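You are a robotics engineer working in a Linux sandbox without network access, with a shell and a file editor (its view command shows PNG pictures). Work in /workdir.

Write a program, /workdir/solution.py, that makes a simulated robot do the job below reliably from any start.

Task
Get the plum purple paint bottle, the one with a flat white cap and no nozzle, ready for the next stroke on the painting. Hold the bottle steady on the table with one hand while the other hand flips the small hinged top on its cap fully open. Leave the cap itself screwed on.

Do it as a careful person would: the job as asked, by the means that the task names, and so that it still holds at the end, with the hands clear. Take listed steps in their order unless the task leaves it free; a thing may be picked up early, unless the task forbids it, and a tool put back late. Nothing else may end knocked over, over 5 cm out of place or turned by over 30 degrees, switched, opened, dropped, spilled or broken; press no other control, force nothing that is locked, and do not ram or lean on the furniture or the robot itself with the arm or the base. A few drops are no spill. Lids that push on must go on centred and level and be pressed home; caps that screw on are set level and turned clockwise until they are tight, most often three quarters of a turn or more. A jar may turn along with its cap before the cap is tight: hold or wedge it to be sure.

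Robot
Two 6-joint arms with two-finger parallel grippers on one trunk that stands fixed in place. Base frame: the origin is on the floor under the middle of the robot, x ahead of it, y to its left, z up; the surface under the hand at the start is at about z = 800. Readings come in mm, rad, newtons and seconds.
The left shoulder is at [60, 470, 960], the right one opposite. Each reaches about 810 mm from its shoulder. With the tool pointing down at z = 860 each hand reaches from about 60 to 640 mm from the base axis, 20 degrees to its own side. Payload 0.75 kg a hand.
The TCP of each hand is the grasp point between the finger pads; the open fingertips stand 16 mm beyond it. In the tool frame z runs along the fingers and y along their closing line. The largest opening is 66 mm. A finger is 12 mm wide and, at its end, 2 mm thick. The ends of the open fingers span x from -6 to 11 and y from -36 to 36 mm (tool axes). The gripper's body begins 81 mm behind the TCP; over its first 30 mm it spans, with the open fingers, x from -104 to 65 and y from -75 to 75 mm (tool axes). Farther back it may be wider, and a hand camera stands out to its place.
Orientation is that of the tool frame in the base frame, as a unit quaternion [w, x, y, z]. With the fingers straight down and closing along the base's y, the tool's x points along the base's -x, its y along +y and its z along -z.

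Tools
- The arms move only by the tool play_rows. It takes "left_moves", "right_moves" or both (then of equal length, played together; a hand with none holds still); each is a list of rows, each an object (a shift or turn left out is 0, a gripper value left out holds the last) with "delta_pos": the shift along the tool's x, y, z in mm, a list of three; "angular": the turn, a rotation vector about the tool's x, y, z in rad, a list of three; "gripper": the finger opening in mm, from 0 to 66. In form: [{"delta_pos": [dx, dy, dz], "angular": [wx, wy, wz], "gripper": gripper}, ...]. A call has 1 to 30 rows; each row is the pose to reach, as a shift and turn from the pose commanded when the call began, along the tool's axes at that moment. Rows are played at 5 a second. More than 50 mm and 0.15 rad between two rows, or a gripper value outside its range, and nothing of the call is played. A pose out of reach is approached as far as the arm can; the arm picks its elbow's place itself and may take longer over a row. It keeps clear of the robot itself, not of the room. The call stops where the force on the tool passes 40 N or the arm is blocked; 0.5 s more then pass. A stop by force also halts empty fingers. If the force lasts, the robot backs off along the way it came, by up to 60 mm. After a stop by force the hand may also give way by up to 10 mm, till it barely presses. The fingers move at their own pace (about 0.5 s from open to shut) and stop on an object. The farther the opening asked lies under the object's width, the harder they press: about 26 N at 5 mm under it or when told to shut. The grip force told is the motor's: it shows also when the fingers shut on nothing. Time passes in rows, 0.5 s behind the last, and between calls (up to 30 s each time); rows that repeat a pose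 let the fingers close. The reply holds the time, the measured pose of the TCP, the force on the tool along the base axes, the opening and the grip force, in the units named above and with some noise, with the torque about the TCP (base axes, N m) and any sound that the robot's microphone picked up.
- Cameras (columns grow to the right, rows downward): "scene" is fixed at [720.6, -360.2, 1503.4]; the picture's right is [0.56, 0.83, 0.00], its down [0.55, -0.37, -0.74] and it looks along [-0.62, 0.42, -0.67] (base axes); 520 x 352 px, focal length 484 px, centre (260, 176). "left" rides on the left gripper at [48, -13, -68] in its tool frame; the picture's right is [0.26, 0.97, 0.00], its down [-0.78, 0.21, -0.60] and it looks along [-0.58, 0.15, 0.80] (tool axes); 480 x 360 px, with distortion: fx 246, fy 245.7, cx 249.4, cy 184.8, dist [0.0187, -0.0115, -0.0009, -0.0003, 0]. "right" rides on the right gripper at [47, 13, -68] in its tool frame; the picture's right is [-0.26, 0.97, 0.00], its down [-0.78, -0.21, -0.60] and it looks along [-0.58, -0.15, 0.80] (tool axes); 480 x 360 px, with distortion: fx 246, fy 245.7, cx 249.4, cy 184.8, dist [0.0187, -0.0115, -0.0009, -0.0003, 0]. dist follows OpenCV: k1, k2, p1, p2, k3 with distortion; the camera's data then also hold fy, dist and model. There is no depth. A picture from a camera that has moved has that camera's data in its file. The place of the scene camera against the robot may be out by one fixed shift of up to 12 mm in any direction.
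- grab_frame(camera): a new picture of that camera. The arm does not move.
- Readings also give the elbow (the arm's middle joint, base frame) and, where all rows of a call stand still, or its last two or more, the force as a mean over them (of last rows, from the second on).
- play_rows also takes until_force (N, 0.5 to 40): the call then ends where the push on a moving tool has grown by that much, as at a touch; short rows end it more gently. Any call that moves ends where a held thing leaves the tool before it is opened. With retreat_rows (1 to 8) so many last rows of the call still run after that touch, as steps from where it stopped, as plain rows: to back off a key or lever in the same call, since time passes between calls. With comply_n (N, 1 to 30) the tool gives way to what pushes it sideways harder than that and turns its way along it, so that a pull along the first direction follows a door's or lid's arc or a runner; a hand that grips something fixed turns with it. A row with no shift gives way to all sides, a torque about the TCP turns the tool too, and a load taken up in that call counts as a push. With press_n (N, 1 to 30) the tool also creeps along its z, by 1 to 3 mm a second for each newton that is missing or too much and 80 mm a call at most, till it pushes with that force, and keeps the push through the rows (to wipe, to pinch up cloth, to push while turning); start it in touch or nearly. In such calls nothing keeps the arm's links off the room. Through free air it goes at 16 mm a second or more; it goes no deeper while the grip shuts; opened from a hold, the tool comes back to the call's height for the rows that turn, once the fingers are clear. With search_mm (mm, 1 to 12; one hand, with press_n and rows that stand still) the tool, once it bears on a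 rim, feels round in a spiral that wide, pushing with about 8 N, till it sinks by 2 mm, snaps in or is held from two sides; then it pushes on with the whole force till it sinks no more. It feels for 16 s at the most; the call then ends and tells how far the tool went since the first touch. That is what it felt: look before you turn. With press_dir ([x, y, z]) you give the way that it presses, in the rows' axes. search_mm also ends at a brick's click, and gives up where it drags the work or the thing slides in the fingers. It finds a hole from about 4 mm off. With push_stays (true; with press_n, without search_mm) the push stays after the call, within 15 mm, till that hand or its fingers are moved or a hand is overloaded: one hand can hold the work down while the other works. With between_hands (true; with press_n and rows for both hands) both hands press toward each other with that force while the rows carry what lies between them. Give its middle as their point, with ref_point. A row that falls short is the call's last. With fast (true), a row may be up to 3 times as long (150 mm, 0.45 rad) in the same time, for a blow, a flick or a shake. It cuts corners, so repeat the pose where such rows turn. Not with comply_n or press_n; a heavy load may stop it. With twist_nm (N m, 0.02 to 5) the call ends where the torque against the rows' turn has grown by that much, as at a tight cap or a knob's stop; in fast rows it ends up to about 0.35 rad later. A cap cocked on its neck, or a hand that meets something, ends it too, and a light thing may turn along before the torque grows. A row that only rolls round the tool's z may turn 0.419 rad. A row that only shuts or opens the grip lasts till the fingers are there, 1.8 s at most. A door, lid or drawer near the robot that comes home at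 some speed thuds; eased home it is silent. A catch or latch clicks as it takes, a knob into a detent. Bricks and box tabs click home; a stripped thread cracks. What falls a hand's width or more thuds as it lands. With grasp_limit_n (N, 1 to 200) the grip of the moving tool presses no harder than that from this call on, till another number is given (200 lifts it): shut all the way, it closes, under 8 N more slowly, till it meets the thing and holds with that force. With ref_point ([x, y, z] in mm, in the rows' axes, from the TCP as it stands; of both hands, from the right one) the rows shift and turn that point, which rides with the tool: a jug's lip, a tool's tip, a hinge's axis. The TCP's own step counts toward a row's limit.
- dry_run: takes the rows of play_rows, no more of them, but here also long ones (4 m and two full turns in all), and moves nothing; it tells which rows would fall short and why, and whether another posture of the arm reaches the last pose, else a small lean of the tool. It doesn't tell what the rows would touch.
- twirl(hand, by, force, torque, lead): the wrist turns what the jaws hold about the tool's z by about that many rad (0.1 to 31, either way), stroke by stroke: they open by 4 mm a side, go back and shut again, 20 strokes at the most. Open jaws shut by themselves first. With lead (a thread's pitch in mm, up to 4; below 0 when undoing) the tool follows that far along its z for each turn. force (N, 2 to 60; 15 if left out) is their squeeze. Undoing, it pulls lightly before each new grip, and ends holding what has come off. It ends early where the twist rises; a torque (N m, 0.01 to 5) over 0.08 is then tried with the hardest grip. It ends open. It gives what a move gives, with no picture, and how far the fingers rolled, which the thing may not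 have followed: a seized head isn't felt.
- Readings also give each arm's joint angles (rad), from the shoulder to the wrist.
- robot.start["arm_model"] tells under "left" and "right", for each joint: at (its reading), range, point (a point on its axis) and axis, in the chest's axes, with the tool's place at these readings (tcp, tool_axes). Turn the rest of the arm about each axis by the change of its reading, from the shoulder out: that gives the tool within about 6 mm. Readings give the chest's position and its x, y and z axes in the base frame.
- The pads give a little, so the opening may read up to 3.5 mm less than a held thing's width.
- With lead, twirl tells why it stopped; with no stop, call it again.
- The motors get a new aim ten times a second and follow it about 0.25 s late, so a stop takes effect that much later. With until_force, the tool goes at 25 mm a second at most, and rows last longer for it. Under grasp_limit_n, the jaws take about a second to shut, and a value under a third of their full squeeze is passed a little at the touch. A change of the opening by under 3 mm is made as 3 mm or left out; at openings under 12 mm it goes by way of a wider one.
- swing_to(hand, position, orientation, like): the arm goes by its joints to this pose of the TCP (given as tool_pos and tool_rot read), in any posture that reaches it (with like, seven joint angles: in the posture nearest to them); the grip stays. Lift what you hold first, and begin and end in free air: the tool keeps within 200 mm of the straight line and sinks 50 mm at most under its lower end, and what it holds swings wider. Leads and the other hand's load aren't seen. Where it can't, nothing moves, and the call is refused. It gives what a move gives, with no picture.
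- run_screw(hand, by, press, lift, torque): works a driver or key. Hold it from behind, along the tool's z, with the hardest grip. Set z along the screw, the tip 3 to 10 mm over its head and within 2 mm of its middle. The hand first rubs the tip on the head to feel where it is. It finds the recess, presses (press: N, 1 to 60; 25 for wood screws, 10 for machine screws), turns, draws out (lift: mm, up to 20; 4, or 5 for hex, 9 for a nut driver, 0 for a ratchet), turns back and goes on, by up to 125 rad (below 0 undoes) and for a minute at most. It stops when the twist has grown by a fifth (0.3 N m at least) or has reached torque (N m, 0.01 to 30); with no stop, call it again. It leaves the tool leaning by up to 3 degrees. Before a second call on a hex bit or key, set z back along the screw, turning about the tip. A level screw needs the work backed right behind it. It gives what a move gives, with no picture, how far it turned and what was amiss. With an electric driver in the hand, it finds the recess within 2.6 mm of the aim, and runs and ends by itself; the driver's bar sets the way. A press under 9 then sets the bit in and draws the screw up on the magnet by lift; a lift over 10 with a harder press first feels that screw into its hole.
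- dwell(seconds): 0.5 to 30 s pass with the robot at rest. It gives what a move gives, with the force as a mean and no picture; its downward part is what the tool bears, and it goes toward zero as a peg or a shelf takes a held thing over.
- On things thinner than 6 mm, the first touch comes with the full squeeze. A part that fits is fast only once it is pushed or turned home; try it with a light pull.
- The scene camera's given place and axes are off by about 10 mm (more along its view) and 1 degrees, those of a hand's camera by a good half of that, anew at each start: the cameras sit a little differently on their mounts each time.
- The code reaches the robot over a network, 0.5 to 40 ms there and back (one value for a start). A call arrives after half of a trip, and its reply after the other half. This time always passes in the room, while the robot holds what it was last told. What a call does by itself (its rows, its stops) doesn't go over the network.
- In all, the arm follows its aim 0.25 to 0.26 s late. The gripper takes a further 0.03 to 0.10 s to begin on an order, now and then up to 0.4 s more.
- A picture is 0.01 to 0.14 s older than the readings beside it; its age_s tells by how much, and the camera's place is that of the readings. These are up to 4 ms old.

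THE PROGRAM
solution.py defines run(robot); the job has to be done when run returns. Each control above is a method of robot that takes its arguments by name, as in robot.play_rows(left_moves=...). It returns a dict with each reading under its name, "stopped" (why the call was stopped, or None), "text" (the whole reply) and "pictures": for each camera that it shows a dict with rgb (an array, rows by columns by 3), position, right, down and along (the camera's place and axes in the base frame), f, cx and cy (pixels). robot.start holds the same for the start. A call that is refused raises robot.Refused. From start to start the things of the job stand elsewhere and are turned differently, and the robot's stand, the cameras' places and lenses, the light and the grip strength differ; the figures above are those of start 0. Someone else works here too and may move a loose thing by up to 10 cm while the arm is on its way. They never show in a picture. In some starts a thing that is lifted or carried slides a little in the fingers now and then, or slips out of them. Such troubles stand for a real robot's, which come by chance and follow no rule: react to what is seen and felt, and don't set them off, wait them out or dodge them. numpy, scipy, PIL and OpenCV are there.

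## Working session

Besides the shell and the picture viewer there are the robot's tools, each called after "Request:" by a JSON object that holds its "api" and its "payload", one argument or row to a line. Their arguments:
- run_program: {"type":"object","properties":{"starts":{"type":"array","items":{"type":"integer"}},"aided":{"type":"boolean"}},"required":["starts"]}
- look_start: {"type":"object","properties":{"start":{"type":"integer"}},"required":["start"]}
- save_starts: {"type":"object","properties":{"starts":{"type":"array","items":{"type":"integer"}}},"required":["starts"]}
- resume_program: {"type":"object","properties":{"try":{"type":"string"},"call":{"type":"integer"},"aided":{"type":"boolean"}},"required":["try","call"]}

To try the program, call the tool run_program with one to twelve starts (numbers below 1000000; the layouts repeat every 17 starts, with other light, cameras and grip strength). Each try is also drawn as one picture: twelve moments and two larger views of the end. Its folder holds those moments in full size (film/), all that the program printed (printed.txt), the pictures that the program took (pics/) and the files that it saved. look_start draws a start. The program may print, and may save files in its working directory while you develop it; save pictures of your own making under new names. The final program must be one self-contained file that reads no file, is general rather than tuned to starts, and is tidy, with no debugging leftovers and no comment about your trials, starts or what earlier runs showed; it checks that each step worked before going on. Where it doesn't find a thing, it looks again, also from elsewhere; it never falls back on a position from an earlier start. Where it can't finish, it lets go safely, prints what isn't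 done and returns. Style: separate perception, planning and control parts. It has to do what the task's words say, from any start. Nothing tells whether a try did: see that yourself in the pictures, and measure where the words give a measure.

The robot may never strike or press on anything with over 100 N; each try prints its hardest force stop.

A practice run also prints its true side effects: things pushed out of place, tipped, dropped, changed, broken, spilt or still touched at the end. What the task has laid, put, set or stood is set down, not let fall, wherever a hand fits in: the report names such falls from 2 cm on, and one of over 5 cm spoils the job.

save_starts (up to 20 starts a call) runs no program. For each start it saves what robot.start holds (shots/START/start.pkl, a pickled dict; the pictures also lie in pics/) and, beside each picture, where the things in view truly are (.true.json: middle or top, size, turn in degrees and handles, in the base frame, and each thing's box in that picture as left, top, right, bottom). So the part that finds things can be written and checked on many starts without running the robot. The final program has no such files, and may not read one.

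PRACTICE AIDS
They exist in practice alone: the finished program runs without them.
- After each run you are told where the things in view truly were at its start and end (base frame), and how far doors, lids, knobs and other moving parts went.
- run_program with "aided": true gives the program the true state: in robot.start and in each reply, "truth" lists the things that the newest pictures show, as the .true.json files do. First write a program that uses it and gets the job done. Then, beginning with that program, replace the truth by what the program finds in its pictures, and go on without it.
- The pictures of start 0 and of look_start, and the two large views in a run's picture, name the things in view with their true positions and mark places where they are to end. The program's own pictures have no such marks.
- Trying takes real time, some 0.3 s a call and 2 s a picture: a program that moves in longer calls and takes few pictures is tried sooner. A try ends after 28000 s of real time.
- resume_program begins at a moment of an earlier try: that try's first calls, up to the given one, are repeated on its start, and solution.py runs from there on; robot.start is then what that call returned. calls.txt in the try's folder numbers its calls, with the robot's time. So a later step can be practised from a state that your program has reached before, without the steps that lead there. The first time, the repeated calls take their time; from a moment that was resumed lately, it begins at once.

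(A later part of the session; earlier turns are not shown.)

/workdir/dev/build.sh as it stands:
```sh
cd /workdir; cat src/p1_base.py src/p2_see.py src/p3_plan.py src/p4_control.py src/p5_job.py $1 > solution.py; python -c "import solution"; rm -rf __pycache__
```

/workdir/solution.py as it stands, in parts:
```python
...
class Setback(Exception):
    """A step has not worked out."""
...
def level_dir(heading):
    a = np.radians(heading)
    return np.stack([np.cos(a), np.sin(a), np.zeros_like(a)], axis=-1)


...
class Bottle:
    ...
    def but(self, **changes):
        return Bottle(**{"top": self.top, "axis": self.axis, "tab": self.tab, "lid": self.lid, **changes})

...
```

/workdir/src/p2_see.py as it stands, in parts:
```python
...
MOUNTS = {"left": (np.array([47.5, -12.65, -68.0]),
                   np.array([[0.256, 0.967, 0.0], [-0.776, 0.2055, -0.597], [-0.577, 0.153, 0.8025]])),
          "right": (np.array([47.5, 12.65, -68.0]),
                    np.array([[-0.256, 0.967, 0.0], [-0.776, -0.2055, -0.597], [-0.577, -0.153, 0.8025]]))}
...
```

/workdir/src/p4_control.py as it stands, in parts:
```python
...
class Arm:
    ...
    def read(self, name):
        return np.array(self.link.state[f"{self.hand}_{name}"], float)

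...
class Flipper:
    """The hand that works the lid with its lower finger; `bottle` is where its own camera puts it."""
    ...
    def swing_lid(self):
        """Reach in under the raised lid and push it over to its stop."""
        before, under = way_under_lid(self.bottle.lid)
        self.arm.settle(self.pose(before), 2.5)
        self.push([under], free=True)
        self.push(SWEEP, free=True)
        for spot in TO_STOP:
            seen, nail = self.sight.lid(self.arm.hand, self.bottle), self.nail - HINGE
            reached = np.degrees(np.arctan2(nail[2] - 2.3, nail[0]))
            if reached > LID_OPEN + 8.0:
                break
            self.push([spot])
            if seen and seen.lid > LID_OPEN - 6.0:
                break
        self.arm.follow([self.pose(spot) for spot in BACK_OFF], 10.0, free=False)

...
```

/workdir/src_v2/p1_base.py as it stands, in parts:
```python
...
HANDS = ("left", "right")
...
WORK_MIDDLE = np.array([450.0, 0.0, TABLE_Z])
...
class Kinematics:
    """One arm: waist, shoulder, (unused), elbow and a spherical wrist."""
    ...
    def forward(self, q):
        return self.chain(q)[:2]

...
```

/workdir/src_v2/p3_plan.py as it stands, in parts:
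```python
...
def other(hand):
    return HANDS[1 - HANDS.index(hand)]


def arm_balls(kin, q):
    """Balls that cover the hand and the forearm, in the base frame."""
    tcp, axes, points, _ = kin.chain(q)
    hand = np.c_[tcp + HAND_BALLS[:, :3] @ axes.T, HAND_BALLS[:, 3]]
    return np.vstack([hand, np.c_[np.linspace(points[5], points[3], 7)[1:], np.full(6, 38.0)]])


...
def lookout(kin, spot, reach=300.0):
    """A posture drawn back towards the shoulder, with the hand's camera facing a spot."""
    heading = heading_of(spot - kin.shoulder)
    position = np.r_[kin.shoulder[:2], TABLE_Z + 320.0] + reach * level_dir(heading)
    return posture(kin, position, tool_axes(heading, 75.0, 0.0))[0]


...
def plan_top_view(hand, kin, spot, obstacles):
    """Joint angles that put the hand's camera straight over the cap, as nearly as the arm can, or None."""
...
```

```bash
cd /workdir && python dev/sum.py 'runs/015*'; for s in 133 131; do echo; grep -n "take_hold" -A16 runs/015_start$s/notes.txt | cut -c1-200; done
```

```text
015_start103 l tabs 32/0.30 |L 15,-11 16,1 5,19 <46 .76> |S <122 .98> <128 .00> <130 .93>
015_start120 l tabs 32/0.24 |L 17,-11 12,12 <37 .80> |S <122 .87> <129 .90> <130 .98>
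015_start124 r tabs -112/0.28 -114/0.35 -114/0.37 |L 14,-10 13,2 2,15 <53 .67> |S <123 .91> <129 .86> <127 .79>
015_start127 l tabs 28/0.29 |L 19,-11 14,2 2,16 <61 .86> |S <130 .89> <130 .79>
015_start128 l tabs 138/0.38 140/0.45 140/0.55 |L 14,-11 13,2 2,17 <44 .79> |S <116 .91> <123 .94> <128 .96> <132 .87>
015_start129 r tabs -58/0.36 -56/0.31 -56/0.42 |L 16,-13 15,-3 10,5 2,15 <51 .89> |S <115 .86> <119 .84> <127 .91> <130 .85>
015_start130 r tabs -102/0.53 -102/0.39 -102/0.58 |L 14,-11 13,4 3,19 <57 .77> |S <131 .90> <125 .73>
015_start131 l tabs 146/0.13 148/0.39 146/0.39 146/0.44 |L 15,-12 15,-1 11,8 3,15 <50 .57> |S <130 .98> <128 .79>
015_start132 l tabs 26/0.34 28/0.03 26/0.04 |L 17,-12 17,-6 11,2 4,17 <51 .80> |S <117 .94> <123 .89> <126 .86> <130 .77>
015_start133 r tabs 174/0.12 174/0.22 174/0.19 178/0.60 |L 14,-11 13,3 2,18 <54 .75> |S <115 .96> <129 .00> <128 .87>
015_start134 r tabs -174/0.24 -174/0.30 -174/0.45 |L 15,-12 13,2 2,17 <55 .73> |S <117 .96> <125 .00> <131 .94>
015_start135 r tabs -110/0.35 -110/0.47 -108/0.62 |L 14,-12 13,3 2,16 <51 .81> |S <125 .84> <130 .73>

37:16 == Holder take_hold t 
38-17 follow l [358.4 -85.2 897.7] err [ 0.6  0.2 -0.3] F (-8.90 12.10 4.20) gap 65.90 0.00 lag [  3  -2   0 -16   4  -6  -1] 0.0s
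39-18 fit_bottle B([ 365.  -112.8  972.1] ax[4.3 1.4] tab 174 lid 0 c0.78 b0.88 l0.73) 0.6s
40-19 follow l [ 359.4 -115.3  897. ] err [ 0.  -0.6 -1. ] F (-8.60 14.20 4.80) gap 65.90 0.20 lag [  4  -9   0 -11   7   4   3] 0.0s
41-20 fit_bottle B([ 363.6 -115.   972.1] ax[4.6 0.8] tab 174 lid 0 c0.41 b0.92 l0.40) 0.5s
42-21 follow l [ 357.4 -116.2  897.5] err [-0.2 -0.1 -0.5] F (10.10 -14.10 -9.10) gap 65.90 0.10 lag [  2 -50   0   1   8  -3  -3] 0.0s
43-22 fit_bottle B([ 363.4 -114.9  972.7] ax[4.6 0.8] tab 174 lid 0 c0.43 b0.88 l0.41) 0.5s
44-23 grip l [ 356.7 -116.1  898.4] err None F (8.90 -11.10 -1.50) gap 54.70 19.90 lag [  0 -47   0  -4  -8  -2  10] 0.0s
45-24 bear_down l [ 356.7 -116.2  898.1] err None F (-5.70 6.90 6.90) gap 54.70 19.70 lag [ 0 -6  0 -2  9 -3  0] 0.0s
46-24 == Job watch t 33.00
47-25 fit_bottle B([ 360.  -125.   971.8] ax[-0.1 -0.7] tab None lid 0 c0.82 b0.97 l0.88) 0.5s
48-25 find_tab (178.00 0.60) 0.0s
49-25 from_above (B([ 360.  -125.   971.8] ax[-0.1 -0.7] tab 178 lid 0 c0.00 b0.00 l0.00) [8.3 1.8 0. ]) 0.5s
50-25 == Job flip t 33.00
51-25 plan_job (right 29.00 -83.57) 0.0s
52-26 swing r [ 284.6 -151.  1052.8] err [-0.5 -1.1  0. ] F (7.10 12.90 -1.10) gap 65.90 0.00 lag [  3 -25   0   2   0  -7  -2] 0.0s
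53-26 == Flipper come_near t 

38:16 == Holder take_hold t 
39-17 follow r [410.3  24.6 890.6] err [ 0.6 -0.4 -0.8] F (-8.30 -11.00 5.30) gap 66.00 0.00 lag [ -1  -5   0 -16   0   5  -4] 0.0s
40-18 fit_bottle B([429.6  46.9 966.9] ax[ 1.  -0.7] tab 148 lid 0 c0.92 b0.86 l0.91) 0.5s
41-19 follow r [428.1  48.3 891.2] err [-0.2  0.4 -0.2] F (-8.50 -12.30 4.60) gap 66.00 0.00 lag [ -2  -5   0 -15   6   0  -3] 0.0s
42-20 fit_bottle B([431.   47.5 968.9] ax[ 1.  -0.3] tab 148 lid 0 c0.32 b0.83 l0.32) 0.5s
43-21 follow r [429.7  48.5 892.6] err [0.1 0.5 1.2] F (-8.10 -12.10 5.00) gap 66.00 0.10 lag [ -4  -2   0 -13  -9 -13   9] 0.0s
44-22 fit_bottle B([431.2  47.2 969. ] ax[ 1.  -0.3] tab 148 lid 0 c0.24 b0.81 l0.24) 0.4s
45-23 grip r [431.4  48.8 892.5] err None F (-8.20 -11.80 4.30) gap 52.80 19.20 lag [-2 -7  0 -8 -8 -7  7] 0.0s
46-24 bear_down r [431.5  48.9 892.4] err None F (-3.80 -4.60 8.30) gap 52.80 19.20 lag [-1 -1  0 -2 -1 -6  2] 0.0s
47-24 == Job watch t 32.60
48-25 fit_bottle B([438.7  33.8 965.1] ax[-0.8 -0.9] tab None lid 0 c0.85 b0.91 l0.89) 0.5s
49-25 find_tab (146.00 0.44) 0.0s
50-25 from_above (B([438.7  33.8 965.1] ax[-0.8 -0.9] tab 146 lid 0 c0.00 b0.00 l0.00) [ 3.4 -3.9 -0. ]) 0.5s
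51-25 == Job flip t 32.60
52-25 plan_job (left -59.01 53.36) 0.0s
53-26 swing l [ 386.5   94.6 1046.4] err [-0.2  0.8  0.6] F (11.00 -11.70 -3.30) gap 66.00 0.10 lag [ -5 -36   0  -1 -20  -7   9] 0.0s
54-26 == Flipper come_near t 
```

View /workdir/runs/015_start133/film.png

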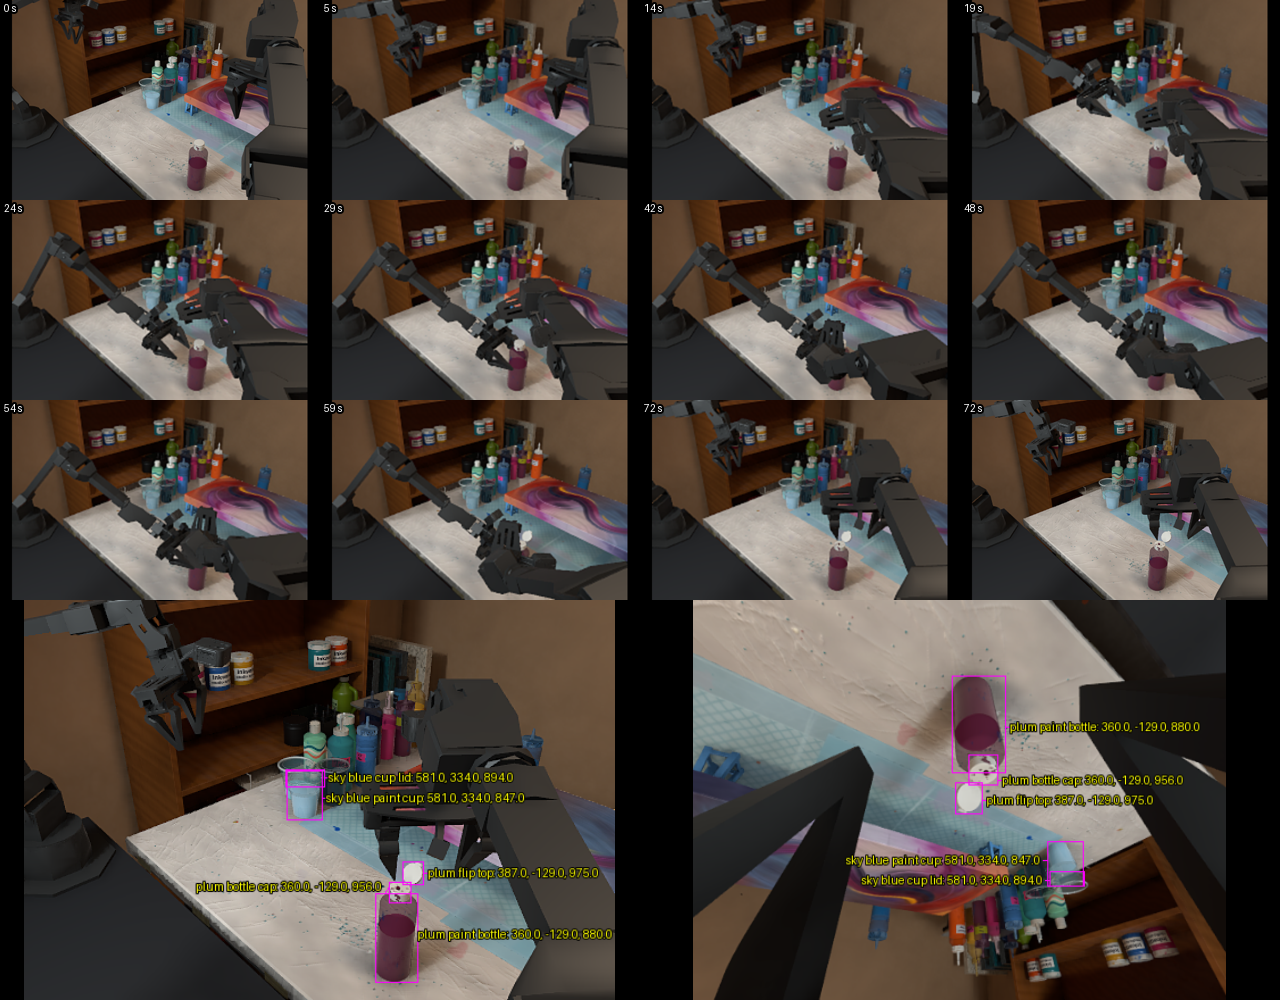

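```bash
cd /workdir && for s in 120 127; do echo; grep -n "lift_tab" -A26 runs/015_start$s/notes.txt | cut -c1-200; done; sed -n 1,22p runs/015_start132/notes.txt | cut -c1-170;  grep -n "find_tab\|from_above" runs/015_start132/notes.txt
```

```text
54:29 == Flipper lift_tab t 
55-30 follow l [558.1 -78.8 993.9] err [1.8 0.3 1.5] F (-20.10 14.60 1.20) gap 65.90 0.00 lag [  4 -12   0  -6  12  -3 -13] 0.0s
56-31 fit_bottle B([ 534.3 -114.5  972.2] ax[0.6 1.5] tab 32 lid 0 c0.87 b0.70 l0.88) 0.5s
57-32 follow l [557.7 -97.1 993.6] err [-1.9 -0.9 -1.3] F (-19.30 15.80 2.20) gap 65.90 0.00 lag [  1  -8   0 -19   2   3  -7] 0.0s
58-33 follow l [559.5 -97.4 995.9] err [-0.1 -1.2  1. ] F (-21.70 15.70 2.10) gap 65.90 0.00 lag [ -4 -24   0  18  26  -9 -31] 0.0s
59-34 fit_bottle B([ 532.4 -114.8  975.1] ax[0.4 2.3] tab 32 lid 0 c0.85 b0.56 l0.91) 0.5s
60-35 follow l [552.  -98.9 999. ] err [ 1.9  2.4 -0. ] F (26.50 -18.70 -5.90) gap 65.90 0.00 lag [  7 -56   0  -3   8  -4  -1] 0.0s
61-35 push (14.00 -11.00 0.00) nail [ 17.    1.  -10.9] 0.0s
62-36 follow l [ 547.8 -100.9 1021.6] err [-2.4 -0.  10.6] F (-7.00 5.20 -5.00) gap 65.90 0.10 lag [  0 -40   0 -19   3   5   1] 0.0s
63-36 push (14.00 1.00 0.00) nail [11.7  0.4 11.6] 0.0s
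64-37 follow l [ 553.9  -97.7 1021.5] err [-0.6  0.2  2.6] F (4.20 -2.90 3.90) gap 65.90 0.10 lag [-4 -9  0 -5  6  0 -3] 0.0s
65-37 == Flipper measure_lid t 
66-38 fit_lid B([ 531.1 -115.5  976.3] ax[0.2 1.8] tab 34 lid 37 c0.83 b0.28 l0.80) 0.7s
67-38 == Flipper swing_lid t 
68-39 follow l [ 553.5  -98.3 1019.9] err [0.3 0.5 1. ] F (-21.70 15.40 2.00) gap 65.90 0.10 lag [  4 -19   0   0   9  -3  -8] 0.0s
69-40 follow l [ 533.9 -110.6 1020.1] err [-0.6 -0.2  0.8] F (25.40 -20.80 -4.60) gap 65.90 0.00 lag [  5 -61   0   7   5  -9  -1] 0.0s
70-40 push (-3.00 7.79 0.00) nail [-3.6  0.1  8.5] 0.0s
71-41 follow l [ 515.4 -121.6 1024.8] err [-1.3 -0.2  0.8] F (16.00 -12.60 -5.20) gap 65.90 0.00 lag [  3 -56   0   1  11  -6 -13] 0.0s
72-41 push (-24.00 12.00 0.00) nail [-25.4   0.6  12.9] 0.0s
73-42 fit_lid B([ 528.1 -113.1  976.3] ax[-0.7  1.6] tab 34 lid 122 c0.87 b0.28 l0.87) 0.8s
74-43 follow l [ 513.9 -123.1 1024.4] err [-0.3 -0.1  0.4] F (22.30 -20.90 -4.80) gap 65.90 0.10 lag [  3 -55   0   4  14  -7 -15] 0.0s
75-43 push (-27.00 12.00 0.00) nail [-27.3   0.1  12.4] 0.0s
76-44 fit_lid B([ 529.2 -112.4  975.1] ax[0.5 1.2] tab 34 lid 129 c0.90 b0.32 l0.90) 0.9s
77-45 follow l [ 512.4 -124.  1025.7] err [0.8 0.6 1.6] F (22.40 -19.90 -3.00) gap 65.90 0.00 lag [  5 -57   0   7  19  -7 -16] 0.0s
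78-45 push (-30.00 12.00 0.00) nail [-28.9   0.   13.6] 0.0s
79-46 follow l [ 540.3  -78.4 1031.7] err [0.5 0.4 0.4] F (22.60 -19.20 -2.40) gap 65.90 0.10 lag [ -2 -55   0   2   6   4  -6] 0.0s
80-46 == Flipper measure_lid t 

62:36 == Flipper lift_tab t 
63-37 follow l [505.8 -42.6 988.9] err [-0.7  0.2 -0.5] F (-18.70 13.50 2.10) gap 66.00 0.10 lag [  2  -3   0 -19  15  -5  -5] 0.0s
64-38 fit_bottle B([480.  -74.7 965.9] ax[-1.2 -0.3] tab 28 lid 0 c0.86 b0.69 l0.85) 0.5s
65-39 follow l [507.8 -57.1 989.3] err [ 0.3  0.  -0.8] F (-19.60 16.00 0.90) gap 66.00 0.10 lag [  3  -6   0 -18   2  -4   1] 0.0s
66-40 fit_bottle B([480.7 -74.3 966.1] ax[-0.9 -0.8] tab 28 lid 0 c0.79 b0.42 l0.78) 0.5s
67-41 follow l [504.2 -58.  990.8] err [ 4.   2.8 -0.3] F (24.40 -15.20 -3.80) gap 66.00 0.00 lag [  9 -52   0   0  11  -3  -1] 0.0s
68-41 push (14.00 -11.00 0.00) nail [ 18.9   0.5 -11.4] 0.0s
69-42 follow l [ 500.2  -60.6 1003.8] err [0.2 0.4 0.7] F (-1.10 -0.30 -7.70) gap 66.00 0.10 lag [  3 -50   0 -17   5   2   0] 0.0s
70-42 push (14.00 1.00 0.00) nail [14.5  0.2  1.7] 0.0s
71-43 follow l [ 489.2  -66.9 1017.4] err [-0.8 -0.5 -0.5] F (22.80 -16.60 -2.50) gap 66.00 0.20 lag [  1 -49   0  -6  -2  -1   8] 0.0s
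72-43 push (3.00 16.00 0.00) nail [ 2.3 -0.2 15.5] 0.0s
73-44 follow l [ 505.7  -59.2 1010.9] err [ 1.4 -0.4 -0.3] F (0.10 -1.50 4.80) gap 66.00 0.00 lag [ -3 -10   0   5  10   6 -11] 0.0s
74-44 == Flipper measure_lid t 
75-45 fit_lid B([481.  -73.9 966. ] ax[-0.3 -1.3] tab 22 lid 61 c0.81 b0.15 l0.86) 0.7s
76-45 == Flipper swing_lid t 
77-46 follow l [ 505.8  -59.2 1016.9] err [ 1.1 -0.7  2.9] F (-2.40 1.10 -6.30) gap 66.00 0.20 lag [ -3 -53   0  -5   9   5 -10] 0.0s
78-47 follow l [ 504.9  -58.8 1017.3] err [ 0.2 -0.3  3.3] F (24.10 -17.30 -1.10) gap 66.00 0.10 lag [ -2 -53   0  10  13  -1 -15] 0.0s
79-48 follow l [ 504.9  -58.3 1014.6] err [0.2 0.2 0.6] F (24.80 -17.20 -2.60) gap 66.00 0.10 lag [ -2 -50   0   1   5  -2  -3] 0.0s
80-49 follow l [ 484.6  -68.9 1013.5] err [-0.7 -0.1 -0.2] F (22.20 -15.70 -2.90) gap 66.00 0.00 lag [  2 -50   0  -2   9  -2  -5] 0.0s
81-49 push (-3.00 12.00 0.00) nail [-3.6  0.1 11.8] 0.0s
82-50 follow l [ 467.   -79.1 1012.8] err [ 0.3 -0.5 -0.6] F (21.50 -17.80 -2.50) gap 66.00 0.10 lag [  3 -56   0   6   8  -7  -8] 0.0s
83-50 push (-24.00 12.00 0.00) nail [-24.1  -0.6  11.5] 0.0s
84-51 fit_lid B([481.4 -75.9 967.1] ax[-1.3 -0.6] tab 24 lid 130 c0.89 b0.72 l0.89) 0.9s
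85-52 follow l [ 464.9  -78.7 1014.7] err [0.8 1.3 1.4] F (22.30 -16.60 -2.30) gap 66.00 0.10 lag [  5 -51   0  -1  -2  -7   6] 0.0s
86-52 push (-27.00 12.00 0.00) nail [-25.7   0.6  13.4] 0.0s
87-53 follow l [ 497.5  -37.9 1021.6] err [ 0.1 -0.  -0.3] F (21.80 -17.10 -1.90) gap 66.00 0.10 lag [ -4 -51   0  -1   4   9  -5] 0.0s
88-53 == Flipper measure_lid t 
0 calibrate 0.92 [-4.5  1.6  1.3] 1.5s
0 calibrate 0.95 [-1.3 -3.7  6.3] 1.5s
0 == Job locate t 0.00
1 swing l [ 250.8  239.1 1119.4] err [-0.8  0.1 -0.6] F (6.60 -9.00 10.00) gap 66.00 0.10 lag [ -4 -24   0   3   0  -5  -9] 0.0s
2 swing r [ 251.1 -239.1 1118.7] err [-0.5  0.1 -1.3] F (10.20 10.10 9.90) gap 66.00 0.00 lag [  2 -26   0   3  -1  -5  -5] 0.0s
3 fit_bottle B([403.  -85.7 961.1] ax[-2.5  1. ] tab None lid 0 c0.50 b0.89 l0.79) 0.4s
3 fit_bottle B([ 465.6 -164.6  990.3] ax[-0.8  3.1] tab None lid 0 c0.28 b0.01 l0.19) 0.5s
3 fit_bottle B([295.1 -85.6 983.2] ax[-11.2   2. ] tab None lid 0 c0.17 b0.20 l0.00) 0.5s
4 fit_bottle B([ 418.4 -113.9  962.2] ax[ 4.8 -0.4] tab None lid 0 c0.48 b0.97 l0.23) 0.5s
4 fit_bottle B([ 416.4 -109.7  964.5] ax[4.4 0.4] tab None lid 0 c0.49 b0.95 l0.26) 0.6s
4 fit_bottle B([ 432.2 -141.1  965.1] ax[ 10.1 -11.9] tab None lid 0 c0.31 b0.61 l0.00) 0.6s
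5 fit_bottle B([406.5 -77.  958.2] ax[ 3.4 -0.4] tab None lid 0 c0.40 b0.95 l0.14) 0.5s
5 fit_bottle B([407.2 -76.2 957.4] ax[ 3.5 -0.3] tab None lid 0 c0.40 b0.94 l0.14) 0.4s
5 fit_bottle B([ 171.1 -133.3  960.3] ax[-1.4  1.2] tab None lid 0 c0.03 b0.15 l0.02) 0.5s
5 search [406.5 -85.7 970. ] 4.8s
5 == Job survey t 6.40
6 swing r [ 414.   -78.  1037.2] err [0.3 0.1 0.5] F (-6.40 -7.90 0.20) gap 66.00 0.10 lag [ -2  -3   0 -12  -1  -6   2] 0.0s
7 fit_bottle B([414.5 -99.1 969.9] ax[0.6 0. ] tab None lid 0 c0.93 b0.96 l0.88) 0.6s
7 find_tab (26.00 0.34) 0.0s
7 from_above (B([414.5 -99.1 969.9] ax[0.6 0. ] tab 26 lid 0 c0.00 b0.00 l0.00) [  9.5 -17.4  -0.1]) 0.6s
7 plan_job (left -103.09 86.29) 0.1s
7 == Job hold t 14.20
19:7 find_tab (26.00 0.34) 0.0s
20:7 from_above (B([414.5 -99.1 969.9] ax[0.6 0. ] tab 26 lid 0 c0.00 b0.00 l0.00) [  9.5 -17.4  -0.1]) 0.6s
29:12 find_tab (28.00 0.03) 0.0s
30:12 from_above (B([411.2 -87.5 970.5] ax[3.1 1.8] tab None lid 0 c0.00 b0.00 l0.00) [15.6  2.9 -0.9]) 0.7s
45:23 find_tab (26.00 0.04) 0.0s
46:23 from_above (B([412.6 -87.4 970.7] ax[3.1 1.7] tab None lid 0 c0.00 b0.00 l0.00) [17.7  4.2 -1.1]) 0.7s
```

```bash
cd /workdir && sed -i 's/if seen and seen.lid > LID_OPEN - 6.0:/if seen and seen.lid > LID_OPEN - 4.0:/' src/p4_control.py && cat > dev/inj.py <<'EOF'

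# test of the recovery paths: spoil what the program believes, once
_run2=run
def run(robot):
    rng=np.random.default_rng(int(robot.start['pictures']['scene']['rgb'].sum()))
    mode=MODES[int(rng.integers(len(MODES)))];d=level_dir(rng.uniform(0,360))*rng.uniform(45,100);print('MODE',mode,d);left=[1]
    def once(owner,name,after=None,before=None):
        f=getattr(owner,name)
        def g(self,*a,**k):
            go=left[0];left[0]=0
            if go and before: before(self)
            r=f(self,*a,**k)
            if go and after: after(self)
            return r
        setattr(owner,name,g)
    def shift(s): s.bottle=s.bottle.but(top=s.bottle.top+d)
    def fail(s): raise Setback('injected')
    def turned(s): s.bottle=s.bottle.but(tab=s.bottle.tab+70)
    if mode=='after_locate': once(Job,'locate',after=shift)
    if mode=='after_survey': once(Job,'survey',after=shift)
    if mode=='turned': once(Job,'survey',after=turned)
    if mode=='holder_near': once(Holder,'come_near',before=shift)
    if mode=='after_hold': once(Holder,'take_hold',after=fail)
    if mode=='measure': once(Flipper,'measure_lid',before=fail)
    if mode=='swung':
        f=Flipper.measure_lid;n=[0]
        def g(s):
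            n[0]+=1
            if n[0]==2: fail(s)
            return f(s)
        Flipper.measure_lid=g
    _run2(robot)
MODES=['after_locate','after_survey','after_survey','turned','holder_near','holder_near','after_hold','measure','measure','swung']
EOF
sh dev/build.sh "dev/dbg.py dev/inj.py"; tail -3 solution.py
```

```text
        Flipper.measure_lid=g
    _run2(robot)
MODES=['after_locate','after_survey','after_survey','turned','holder_near','holder_near','after_hold','measure','measure','swung']
```

Request:
{"api": "run_program", "payload": {
  "starts": [136,137,138,139,140,141,142,143,144,145,146,147],
  "aided": true
}}

```text
start 136: the program ran to its end; ended at 89 s after 60 calls; force stops 0; side effects: none; picture: runs/016_start136/film.png
truly, at the start (base frame, mm): plum paint bottle middle [435.0, -69.0, 880.0], turned -51.0 degrees; plum flip top middle [435.0, -69.0, 967.0], turned to -0.0 degrees (shut 0.0, open 130.0); plum bottle cap middle [435.0, -69.0, 956.0], turned -51.0 degrees
truly, at the end (base frame, mm): plum paint bottle middle [436.0, -69.0, 880.0], turned -51.0 degrees; plum flip top middle [458.0, -52.0, 975.0], turned to 130.0 degrees (shut 0.0, open 130.0); plum bottle cap middle [436.0, -69.0, 956.0], turned -51.0 degrees; sky blue cup lid middle [631.0, 284.0, 894.0], turned -90.0 degrees
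truly, parts that move: plum flip top turns from 0 (shut) to 130 (open) degrees: -0 at the start, -0 to 130 on the way, 130 at the end
MODE after_survey [ 38.2 -73.4   0. ]
Setback: the bottle is no longer where it stood.
Done: the hinged top stands open at about 129 degrees.

start 137: the program ran to its end; ended at 77 s after 38 calls; force stops 0; side effects: none; picture: runs/016_start137/film.png
truly, at the start (base frame, mm): plum paint bottle middle [529.0, -114.0, 880.0], turned 122.0 degrees; plum flip top middle [529.0, -114.0, 967.0], turned to -0.0 degrees (shut 0.0, open 130.0); plum bottle cap middle [529.0, -114.0, 956.0], turned 122.0 degrees; sky blue cup lid middle [631.0, 284.0, 894.0], turned -90.0 degrees
truly, at the end (base frame, mm): plum paint bottle middle [529.0, -114.0, 880.0], turned 122.0 degrees; plum flip top middle [529.0, -114.0, 967.0], turned to -0.0 degrees (shut 0.0, open 130.0); plum bottle cap middle [529.0, -114.0, 956.0], turned 122.0 degrees; sky blue cup lid middle [631.0, 284.0, 894.0], turned -90.0 degrees
truly, parts that move: plum flip top turns from 0 (shut) to 130 (open) degrees: -0 at the start, -0 to -0 on the way, -0 at the end
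MODE after_hold [ 83.8 -29.5   0. ]
Setback: the tab of the hinged top could not be made out.
Setback: the tab of the hinged top could not be made out.
Setback: the tab of the hinged top could not be made out.
Setback: the tab of the hinged top could not be made out.
Not done: the hinged top of the plum bottle is not fully open.

start 138: the program ran to its end; ended at 120 s after 84 calls; force stops 0; side effects: none; picture: runs/016_start138/film.png
truly, at the start (base frame, mm): plum paint bottle middle [378.0, -60.0, 880.0], turned 100.0 degrees; plum flip top middle [378.0, -60.0, 967.0], turned to -0.0 degrees (shut 0.0, open 130.0); plum bottle cap middle [378.0, -60.0, 956.0], turned 100.0 degrees
truly, at the end (base frame, mm): plum paint bottle middle [380.0, -60.0, 880.0], turned 99.0 degrees; plum flip top middle [353.0, -65.0, 975.0], turned to 130.0 degrees (shut 0.0, open 130.0); plum bottle cap middle [380.0, -60.0, 956.0], turned 99.0 degrees
truly, parts that move: plum flip top turns from 0 (shut) to 130 (open) degrees: -0 at the start, -0 to 130 on the way, 130 at the end
MODE after_hold [-20.5  46.5   0. ]
Setback: injected.
Done: the hinged top stands open at about 130 degrees.

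start 139: the program ran to its end; ended at 103 s after 74 calls; force stops 0; side effects: none; picture: runs/016_start139/film.png
truly, at the start (base frame, mm): plum paint bottle middle [457.0, -113.0, 880.0], turned -77.0 degrees; plum flip top middle [457.0, -113.0, 967.0], turned to -0.0 degrees (shut 0.0, open 130.0); plum bottle cap middle [457.0, -113.0, 956.0], turned -77.0 degrees; sky blue cup lid middle [581.0, 384.0, 894.0], turned -90.0 degrees; aqua cup lid middle [623.0, 463.0, 886.0], turned 10.0 degrees; sky blue paint cup middle [581.0, 384.0, 847.0], turned -90.0 degrees; mint flip top middle [697.0, 476.0, 969.0], turned to -0.0 degrees (shut 0.0, open 130.0); mint bottle cap middle [697.0, 476.0, 957.0], turned -70.0 degrees; aqua paint cup middle [623.0, 463.0, 843.0], turned 10.0 degrees; viridian cup lid middle [669.0, 382.0, 898.0], turned -50.0 degrees
truly, at the end (base frame, mm): plum paint bottle middle [456.0, -113.0, 880.0], turned -77.0 degrees; plum flip top middle [483.0, -106.0, 975.0], turned to 130.0 degrees (shut 0.0, open 130.0); plum bottle cap middle [456.0, -113.0, 956.0], turned -77.0 degrees; sky blue cup lid middle [581.0, 384.0, 894.0], turned -90.0 degrees
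truly, parts that move: plum flip top turns from 0 (shut) to 130 (open) degrees: -0 at the start, -0 to 130 on the way, 130 at the end; mint flip top turns from 0 (shut) to 130 (open) degrees: -0 at the start, -0 to -0 on the way, -0 at the end
MODE holder_near [-38.9  53.2   0. ]
Setback: the holding hand did not find the bottle where it had stood.
Done: the hinged top stands open at about 133 degrees.

start 140: the program ran to its end; ended at 114 s after 85 calls; force stops 0; side effects: none; picture: runs/016_start140/film.png
truly, at the start (base frame, mm): plum paint bottle middle [408.0, -25.0, 880.0], turned 82.0 degrees; plum flip top middle [408.0, -25.0, 967.0], turned to -0.0 degrees (shut 0.0, open 130.0); plum bottle cap middle [408.0, -25.0, 956.0], turned 82.0 degrees
truly, at the end (base frame, mm): plum paint bottle middle [408.0, -25.0, 880.0], turned 82.0 degrees; plum flip top middle [381.0, -21.0, 975.0], turned to 130.0 degrees (shut 0.0, open 130.0); plum bottle cap middle [408.0, -25.0, 956.0], turned 82.0 degrees
truly, parts that move: plum flip top turns from 0 (shut) to 130 (open) degrees: -0 at the start, -0 to 130 on the way, 130 at the end
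MODE after_hold [51.7 16.1  0. ]
Setback: injected.
Done: the hinged top stands open at about 130 degrees.

start 141: the program ran to its end; ended at 125 s after 84 calls; force stops 0; side effects: none; picture: runs/016_start141/film.png
truly, at the start (base frame, mm): plum paint bottle middle [459.0, 74.0, 880.0], turned -23.0 degrees; plum flip top middle [459.0, 74.0, 967.0], turned to -0.0 degrees (shut 0.0, open 130.0); plum bottle cap middle [459.0, 74.0, 956.0], turned -23.0 degrees; sky blue cup lid middle [631.0, 384.0, 894.0], turned -90.0 degrees
truly, at the end (base frame, mm): plum paint bottle middle [459.0, 72.0, 880.0], turned -23.0 degrees; plum flip top middle [470.0, 98.0, 975.0], turned to 130.0 degrees (shut 0.0, open 130.0); plum bottle cap middle [459.0, 72.0, 956.0], turned -23.0 degrees
truly, parts that move: plum flip top turns from 0 (shut) to 130 (open) degrees: -0 at the start, -0 to 130 on the way, 130 at the end; teal nozzle tip turns from 0 (shut) to 130 (open) degrees: -0 at the start, -0 to -0 on the way, -0 at the end
MODE measure [-33.3  40.7   0. ]
Setback: injected.
Done: the hinged top stands open at about 126 degrees.

start 142: the program ran to its end; ended at 104 s after 70 calls; force stops 0; side effects: none; picture: runs/016_start142/film.png
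truly, at the start (base frame, mm): plum paint bottle middle [478.0, 5.0, 880.0], turned 70.0 degrees; plum flip top middle [478.0, 5.0, 967.0], turned to -0.0 degrees (shut 0.0, open 130.0); plum bottle cap middle [478.0, 5.0, 956.0], turned 70.0 degrees
truly, at the end (base frame, mm): plum paint bottle middle [477.0, 5.0, 880.0], turned 70.0 degrees; plum flip top middle [451.0, 15.0, 975.0], turned to 130.0 degrees (shut 0.0, open 130.0); plum bottle cap middle [477.0, 5.0, 956.0], turned 70.0 degrees
truly, parts that move: plum flip top turns from 0 (shut) to 130 (open) degrees: -0 at the start, -0 to 130 on the way, 130 at the end; teal nozzle tip turns from 0 (shut) to 130 (open) degrees: -0 at the start, -0 to -0 on the way, -0 at the end; mint flip top turns from 0 (shut) to 130 (open) degrees: -0 at the start, -0 to -0 on the way, -0 at the end
MODE after_survey [-32.7  46.4   0. ]
Setback: the bottle has been moved.
Done: the hinged top stands open at about 131 degrees.

start 143: the program ran to its end; ended at 124 s after 88 calls; force stops 0; side effects: none; picture: runs/016_start143/film.png
truly, at the start (base frame, mm): plum paint bottle middle [510.0, 17.0, 880.0], turned 114.0 degrees; plum flip top middle [510.0, 17.0, 967.0], turned to -0.0 degrees (shut 0.0, open 130.0); plum bottle cap middle [510.0, 17.0, 956.0], turned 114.0 degrees
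truly, at the end (base frame, mm): plum paint bottle middle [511.0, 18.0, 880.0], turned 111.0 degrees; plum flip top middle [486.0, 8.0, 975.0], turned to 130.0 degrees (shut 0.0, open 130.0); plum bottle cap middle [511.0, 18.0, 956.0], turned 111.0 degrees
truly, parts that move: plum flip top turns from 0 (shut) to 130 (open) degrees: -0 at the start, -0 to 130 on the way, 130 at the end; teal nozzle tip turns from 0 (shut) to 130 (open) degrees: -0 at the start, -0 to -0 on the way, -0 at the end; mint flip top turns from 0 (shut) to 130 (open) degrees: -0 at the start, -0 to -0 on the way, -0 at the end
MODE measure [-55.4  20.1   0. ]
Setback: injected.
Done: the hinged top stands open at about 130 degrees.

start 144: the program ran to its end; ended at 131 s after 94 calls; force stops 0; side effects: none; picture: runs/016_start144/film.png
truly, at the start (base frame, mm): plum paint bottle middle [488.0, -69.0, 880.0], turned 115.0 degrees; plum flip top middle [488.0, -69.0, 967.0], turned to -0.0 degrees (shut 0.0, open 130.0); plum bottle cap middle [488.0, -69.0, 956.0], turned 115.0 degrees
truly, at the end (base frame, mm): plum paint bottle middle [488.0, -69.0, 880.0], turned 115.0 degrees; plum flip top middle [463.0, -81.0, 975.0], turned to 130.0 degrees (shut 0.0, open 130.0); plum bottle cap middle [488.0, -69.0, 956.0], turned 115.0 degrees; sky blue cup lid middle [631.0, 284.0, 894.0], turned -90.0 degrees
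truly, parts that move: plum flip top turns from 0 (shut) to 130 (open) degrees: -0 at the start, -0 to 130 on the way, 130 at the end
MODE measure [17.6 51.4  0. ]
Setback: injected.
Done: the hinged top stands open at about 130 degrees.

start 145: the program ran to its end; ended at 99 s after 66 calls; force stops 0; side effects: none; picture: runs/016_start145/film.png
truly, at the start (base frame, mm): plum paint bottle middle [561.0, 20.0, 880.0], turned -129.0 degrees; plum flip top middle [561.0, 20.0, 967.0], turned to -0.0 degrees (shut 0.0, open 130.0); plum bottle cap middle [561.0, 20.0, 956.0], turned -129.0 degrees
truly, at the end (base frame, mm): plum paint bottle middle [563.0, 20.0, 880.0], turned -130.0 degrees; plum flip top middle [584.0, 2.0, 975.0], turned to 130.0 degrees (shut 0.0, open 130.0); plum bottle cap middle [563.0, 20.0, 956.0], turned -130.0 degrees
truly, parts that move: plum flip top turns from 0 (shut) to 130 (open) degrees: -0 at the start, -0 to 130 on the way, 130 at the end; teal nozzle tip turns from 0 (shut) to 130 (open) degrees: -0 at the start, -0 to -0 on the way, -0 at the end; mint flip top turns from 0 (shut) to 130 (open) degrees: -0 at the start, -0 to -0 on the way, -0 at the end
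MODE after_survey [-1.8 93.9  0. ]
Setback: the bottle is no longer where it stood.
Done: the hinged top stands open at about 129 degrees.

start 146: the program ran to its end; ended at 95 s after 69 calls; force stops 0; side effects: none; picture: runs/016_start146/film.png
truly, at the start (base frame, mm): plum paint bottle middle [436.0, -73.0, 880.0], turned 33.0 degrees; plum flip top middle [436.0, -73.0, 967.0], turned to -0.0 degrees (shut 0.0, open 130.0); plum bottle cap middle [436.0, -73.0, 956.0], turned 33.0 degrees
truly, at the end (base frame, mm): plum paint bottle middle [437.0, -74.0, 880.0], turned 33.0 degrees; plum flip top middle [422.0, -51.0, 975.0], turned to 130.0 degrees (shut 0.0, open 130.0); plum bottle cap middle [437.0, -74.0, 956.0], turned 33.0 degrees
truly, parts that move: plum flip top turns from 0 (shut) to 130 (open) degrees: -0 at the start, -0 to 130 on the way, 130 at the end; teal nozzle tip turns from 0 (shut) to 130 (open) degrees: -0 at the start, -0 to -0 on the way, -0 at the end
MODE holder_near [-34.2 -54.5   0. ]
Setback: the holding hand did not find the bottle where it had stood.
Done: the hinged top stands open at about 131 degrees.

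start 147: the program ran to its end; ended at 89 s after 60 calls; force stops 0; side effects: none; picture: runs/016_start147/film.png
truly, at the start (base frame, mm): plum paint bottle middle [326.0, -19.0, 880.0], turned -12.0 degrees; plum flip top middle [326.0, -19.0, 967.0], turned to -0.0 degrees (shut 0.0, open 130.0); plum bottle cap middle [326.0, -19.0, 956.0], turned -12.0 degrees
truly, at the end (base frame, mm): plum paint bottle middle [326.0, -21.0, 880.0], turned -13.0 degrees; plum flip top middle [332.0, 6.0, 975.0], turned to 130.0 degrees (shut 0.0, open 130.0); plum bottle cap middle [326.0, -21.0, 956.0], turned -13.0 degrees; sky blue cup lid middle [581.0, 384.0, 894.0], turned -90.0 degrees; sky blue paint cup middle [581.0, 384.0, 847.0], turned -90.0 degrees
truly, parts that move: plum flip top turns from 0 (shut) to 130 (open) degrees: -0 at the start, -0 to 130 on the way, 130 at the end
MODE turned [-70.3 -11.6   0. ]
Setback: the bottle has been moved.
Done: the hinged top stands open at about 129 degrees.
```

```bash
cd /workdir && grep -v "fit_bottle\|TRUE" runs/016_start137/notes.txt | cut -c1-190 | head -50; grep "fit_bottle" runs/016_start137/notes.txt | sed -n 10,11p; ls runs/016_start137/pics | head -20
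```

```text
0 calibrate 0.87 [-4.  -3.   4.2] 1.5s
0 calibrate 1.00 [-8.5  5.  -1.9] 1.4s
0 == Job locate t 0.00
1 swing l [ 251.3  239.4 1119.5] err [-0.3  0.3 -0.5] F (5.30 -9.20 7.60) gap 65.90 0.10 lag [ -4 -27   0   6   3  -9  -6] 0.0s
2 swing r [ 250.8 -240.  1119.5] err [-0.7 -0.8 -0.5] F (8.20 7.20 7.70) gap 65.90 0.00 lag [  2 -23   0   2   0  -6  -6] 0.0s
5 search [ 536.8 -135.8  970. ] 4.5s
5 == Job survey t 6.10
6 swing r [ 546.3 -129.9 1037.1] err [0.9 0.  0.4] F (-13.80 -10.10 -4.30) gap 65.90 0.00 lag [ -2  -6   0 -11  -1  -6   0] 0.0s
7 from_above (B([ 528.8 -117.8  965.4] ax[0.3 0.5] tab None lid 0 c0.90 b0.98 l0.81) [-6.9 29.  -0.2]) 0.7s
8 swing r [ 249.9 -239.1 1119.3] err [-1.6  0.1 -0.7] F (8.20 7.90 5.70) gap 65.90 0.00 lag [ -2 -24   0   2   3   2 -10] 0.0s
9 swing l [ 492.3  -70.6 1038.4] err [ 0.6  0.7 -0.2] F (-14.80 20.90 -5.60) gap 65.90 0.00 lag [  3  -7   0 -17   1  -6   3] 0.0s
10 from_above (B([ 525.2 -120.6  977.7] ax[-1.3  2.6] tab None lid 0 c0.58 b0.73 l0.41) [ 39.4 -60.8   3.7]) 0.8s
11 swing l [ 250.7  239.7 1119.3] err [-0.9  0.6 -0.7] F (6.90 -9.50 6.40) gap 65.90 0.00 lag [  0 -24   0   3  -1   1  -7] 0.0s
11 == Job clear_away t 23.60
11 == Job locate t 23.60
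14 search [ 536.7 -135.9  970. ] 4.8s
14 == Job survey t 23.60
15 swing r [ 545.  -130.2 1036.5] err [-0.3 -0.2 -0.2] F (-14.30 -10.60 -2.70) gap 65.90 0.00 lag [ -2  -4   0 -16  -1  -6   7] 0.0s
16 from_above (B([ 528.6 -117.8  965.4] ax[0.  0.5] tab None lid 0 c0.91 b0.97 l0.82) [-6.8 28.8 -0.3]) 0.7s
17 swing r [ 250.6 -239.4 1119. ] err [-0.9 -0.2 -1. ] F (9.40 8.00 6.10) gap 65.90 0.00 lag [  2 -24   0   1   0   4  -8] 0.0s
18 swing l [ 491.3  -71.5 1038.7] err [-0.1 -0.2  0.1] F (-15.00 20.60 -4.20) gap 65.90 0.00 lag [  1  -6   0 -18   3  -3  -2] 0.0s
19 from_above (B([ 525.1 -120.8  977.1] ax[-1.2  2.7] tab None lid 0 c0.52 b0.70 l0.28) [ 40.5 -60.1   3.7]) 0.9s
20 swing l [ 250.5  239.5 1118.9] err [-1.1  0.4 -1.1] F (7.00 -9.10 6.40) gap 65.90 0.00 lag [ -2 -20   0  -3  -1   9  -3] 0.0s
20 == Job clear_away t 41.50
20 == Job locate t 41.50
23 search [ 536. -136.  970.] 5.0s
23 == Job survey t 41.50
24 swing r [ 543.9 -130.2 1036.5] err [-0.7 -0.1 -0.2] F (-14.20 -10.50 -3.50) gap 65.90 0.10 lag [ -4  -2   0 -19   5  -3   1] 0.0s
25 from_above (B([ 529.2 -118.1  965.7] ax[0.5 0.6] tab None lid 0 c0.88 b0.96 l0.77) [-4.1 28.8 -0.3]) 0.7s
26 swing r [ 250.5 -239.2 1119.8] err [-1.  -0.  -0.2] F (8.30 8.00 5.90) gap 65.90 0.10 lag [  1 -24   0   5   0   1  -7] 0.0s
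27 swing l [ 492.2  -71.4 1038.6] err [ 0.2  0.2 -0. ] F (-15.40 20.60 -4.60) gap 65.90 0.20 lag [  1  -7   0 -17   6  -5  -1] 0.0s
28 from_above (B([ 525.  -120.4  977.9] ax[-1.2  2.7] tab None lid 0 c0.61 b0.74 l0.46) [ 39.6 -59.5   3.7]) 0.8s
29 swing l [ 249.8  239.3 1119.5] err [-1.8  0.2 -0.5] F (7.10 -9.10 6.50) gap 65.90 0.10 lag [ -2 -24   0   4  -4  -1  -2] 0.0s
29 == Job clear_away t 59.40
29 == Job locate t 59.40
32 search [ 536.9 -135.9  970. ] 4.0s
32 == Job survey t 59.40
33 swing r [ 545.6 -130.2 1036.4] err [ 0.1 -0.2 -0.3] F (-15.20 -9.50 -3.30) gap 65.90 0.10 lag [ -3  -5   0 -14   4  -8   1] 0.0s
34 from_above (B([ 528.6 -117.9  965.4] ax[0.2 0.6] tab None lid 0 c0.91 b0.97 l0.83) [-6.7 29.  -0.3]) 0.6s
35 swing r [ 250.5 -239.8 1119.3] err [-1.  -0.6 -0.7] F (9.00 8.20 6.30) gap 65.90 0.00 lag [  4 -21   0  -1  -2   6  -2] 0.0s
36 swing l [ 491.8  -71.2 1038.4] err [ 0.4  0.2 -0.2] F (-15.80 19.40 -5.40) gap 65.90 0.00 lag [  2  -7   0 -16  -2  -5   5] 0.0s
37 from_above (B([ 525.  -120.7  977.2] ax[-1.3  2.7] tab None lid 0 c0.51 b0.75 l0.26) [ 39.6 -60.4   3.7]) 0.9s
38 swing l [ 250.5  239.9 1119.3] err [-1.1  0.8 -0.7] F (7.00 -9.30 6.40) gap 65.90 0.00 lag [ -1 -25   0   4  -1  -2  -4] 0.0s
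38 == Job clear_away t 76.50
10 fit_bottle B([ 525.2 -120.6  977.7] ax[-1.3  2.6] tab None lid 0 c0.58 b0.73 l0.41) 0.8s
12 fit_bottle B([ 500.7 -135.9  949. ] ax[-15.4  -7.5] tab None lid 0 c0.28 b0.86 l0.05) 0.5s
000_left.json
000_left.png
000_right.json
000_right.png
000_scene.json
000_scene.png
004_scene.json
004_scene.png
005_left.json
005_left.png
006_right.json
006_right.png
009_right.json
009_right.png
013_left.json
013_left.png
015_scene.json
015_scene.png
016_left.json
016_left.png
```

```bash
cd /workdir && cat dev/map.py; cat > dev/map2.py <<'EOF'
exec(open('/workdir/dev/load.py').read())
st=pickle.load(open('runs/015_start120/log.pkl','rb'))[0]
kins={h:Kinematics(st['arm_model'][h],np.array(st['chest position']),st['chest axes']) for h in HANDS}
for x in range(660,240,-30):
    o=[]
    for y in range(210,-211,-42):
        spot=np.array([x,y,970.]);r=[]
        for h in HANDS:
            obs=arm_balls(kins[other(h)],lookout(kins[other(h)],WORK_MIDDLE))
            q=plan_top_view(h,kins[h],spot,obs)
            if q is None: r.append('  -');continue
            p,a=kins[h].forward(q);eye=p+a@MOUNTS[h][0];r.append('%3.0f'%np.linalg.norm((eye-spot)[:2]))
        o.append('/'.join(r))
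    print(x,' '.join(o))
EOF
python dev/map2.py
```

```text
exec(open('/workdir/dev/load.py').read())
from multiprocessing import Pool
st=pickle.load(open('shots/0/start.pkl','rb'))
kins={h:Kinematics(st['arm_model'][h],np.array(st['chest position']),st['chest axes']) for h in HANDS}
far=np.array([[0,0,-999.,1]])
def f(j):
    x,y=j;c=np.array([x,y,970.]);out=''
    for tab in range(-180,180,20):
        p=plan_job(kins,Bottle(c,tab=tab))
        out+='.' if p is None else (p.flipper[0].upper() if abs(wrap(tab+180-p.flip_heading))>80 else p.flipper[0])
    tv=''
    for h in HANDS:
        q=plan_top_view(h,kins[h],c,far)
        if q is None: tv+=' none'
        else:
            p,R=kins[h].forward(q);e=p+R@MOUNTS[h][0];tv+=' %4.0f'%np.linalg.norm((e-c)[:2])
    return '%4d %4d %s %s'%(x,y,out,tv)
print('\n'.join(Pool(2).map(f,[(x,y) for x in (230,300,400,500,580,660) for y in (-220,-150,-80,0,80)])))
660   0/  -   0/  -  15/  -  15/120  50/120  80/ 80 120/ 50 120/ 15   -/ 15   -/  0   -/  0
630   0/  -   0/  -   0/  -  15/120  15/ 80  50/ 50  80/ 15 120/ 15   -/  0   -/  0   -/  0
600   0/  -   0/  -   0/120   0/ 80  15/ 50  15/ 15  50/ 15  80/  0 120/  0   -/  0   -/  0
570   0/  -   0/120   0/120   0/ 80   0/ 30   0/  0  30/  0  80/  0 120/  0 120/  0   -/  0
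540   0/  -   0/120   0/ 80   0/ 50   0/ 15   0/  0  15/  0  50/  0  80/  0 120/  0   -/  0
510   0/120   0/ 80   0/ 50   0/ 15   0/  0   0/  0   0/  0  15/  0  50/  0  80/  0 120/  0
480   0/120   0/ 80   0/ 30   0/  0   0/  0   0/  0   0/  0   0/  0  30/  0  80/  0 120/  0
450   0/120   0/ 50   0/ 15   0/  0   0/  0   0/  0   0/  0   0/  0  15/  0  50/  0 120/  0
420   0/ 80   0/ 50   0/ 15   0/  0   0/  0   0/  0   0/  0   0/  0   0/  0  50/  0  80/  0
390   0/ 80   0/ 30   0/  0   0/  0   0/  0   0/  0   0/  0   0/  0   0/  0  30/  0  80/  0
360   0/ 50   0/ 15   0/  0   0/  0   0/  0   0/  0   0/  0   0/  0   0/  0  15/  0  50/  0
330   0/ 50   0/  0   0/  0   0/  0   0/  0   0/  0   0/  0   0/  0   0/  0   0/  0  50/  0
300   0/ 30   0/  0   0/  0   0/  0   0/  0   0/  0   0/  0   0/  0   0/  0   0/  0  30/  0
270   0/ 50   0/  0   0/  0   0/  0   0/  0   0/  0   0/  0   0/  0   0/  0   0/  0  50/  0
```

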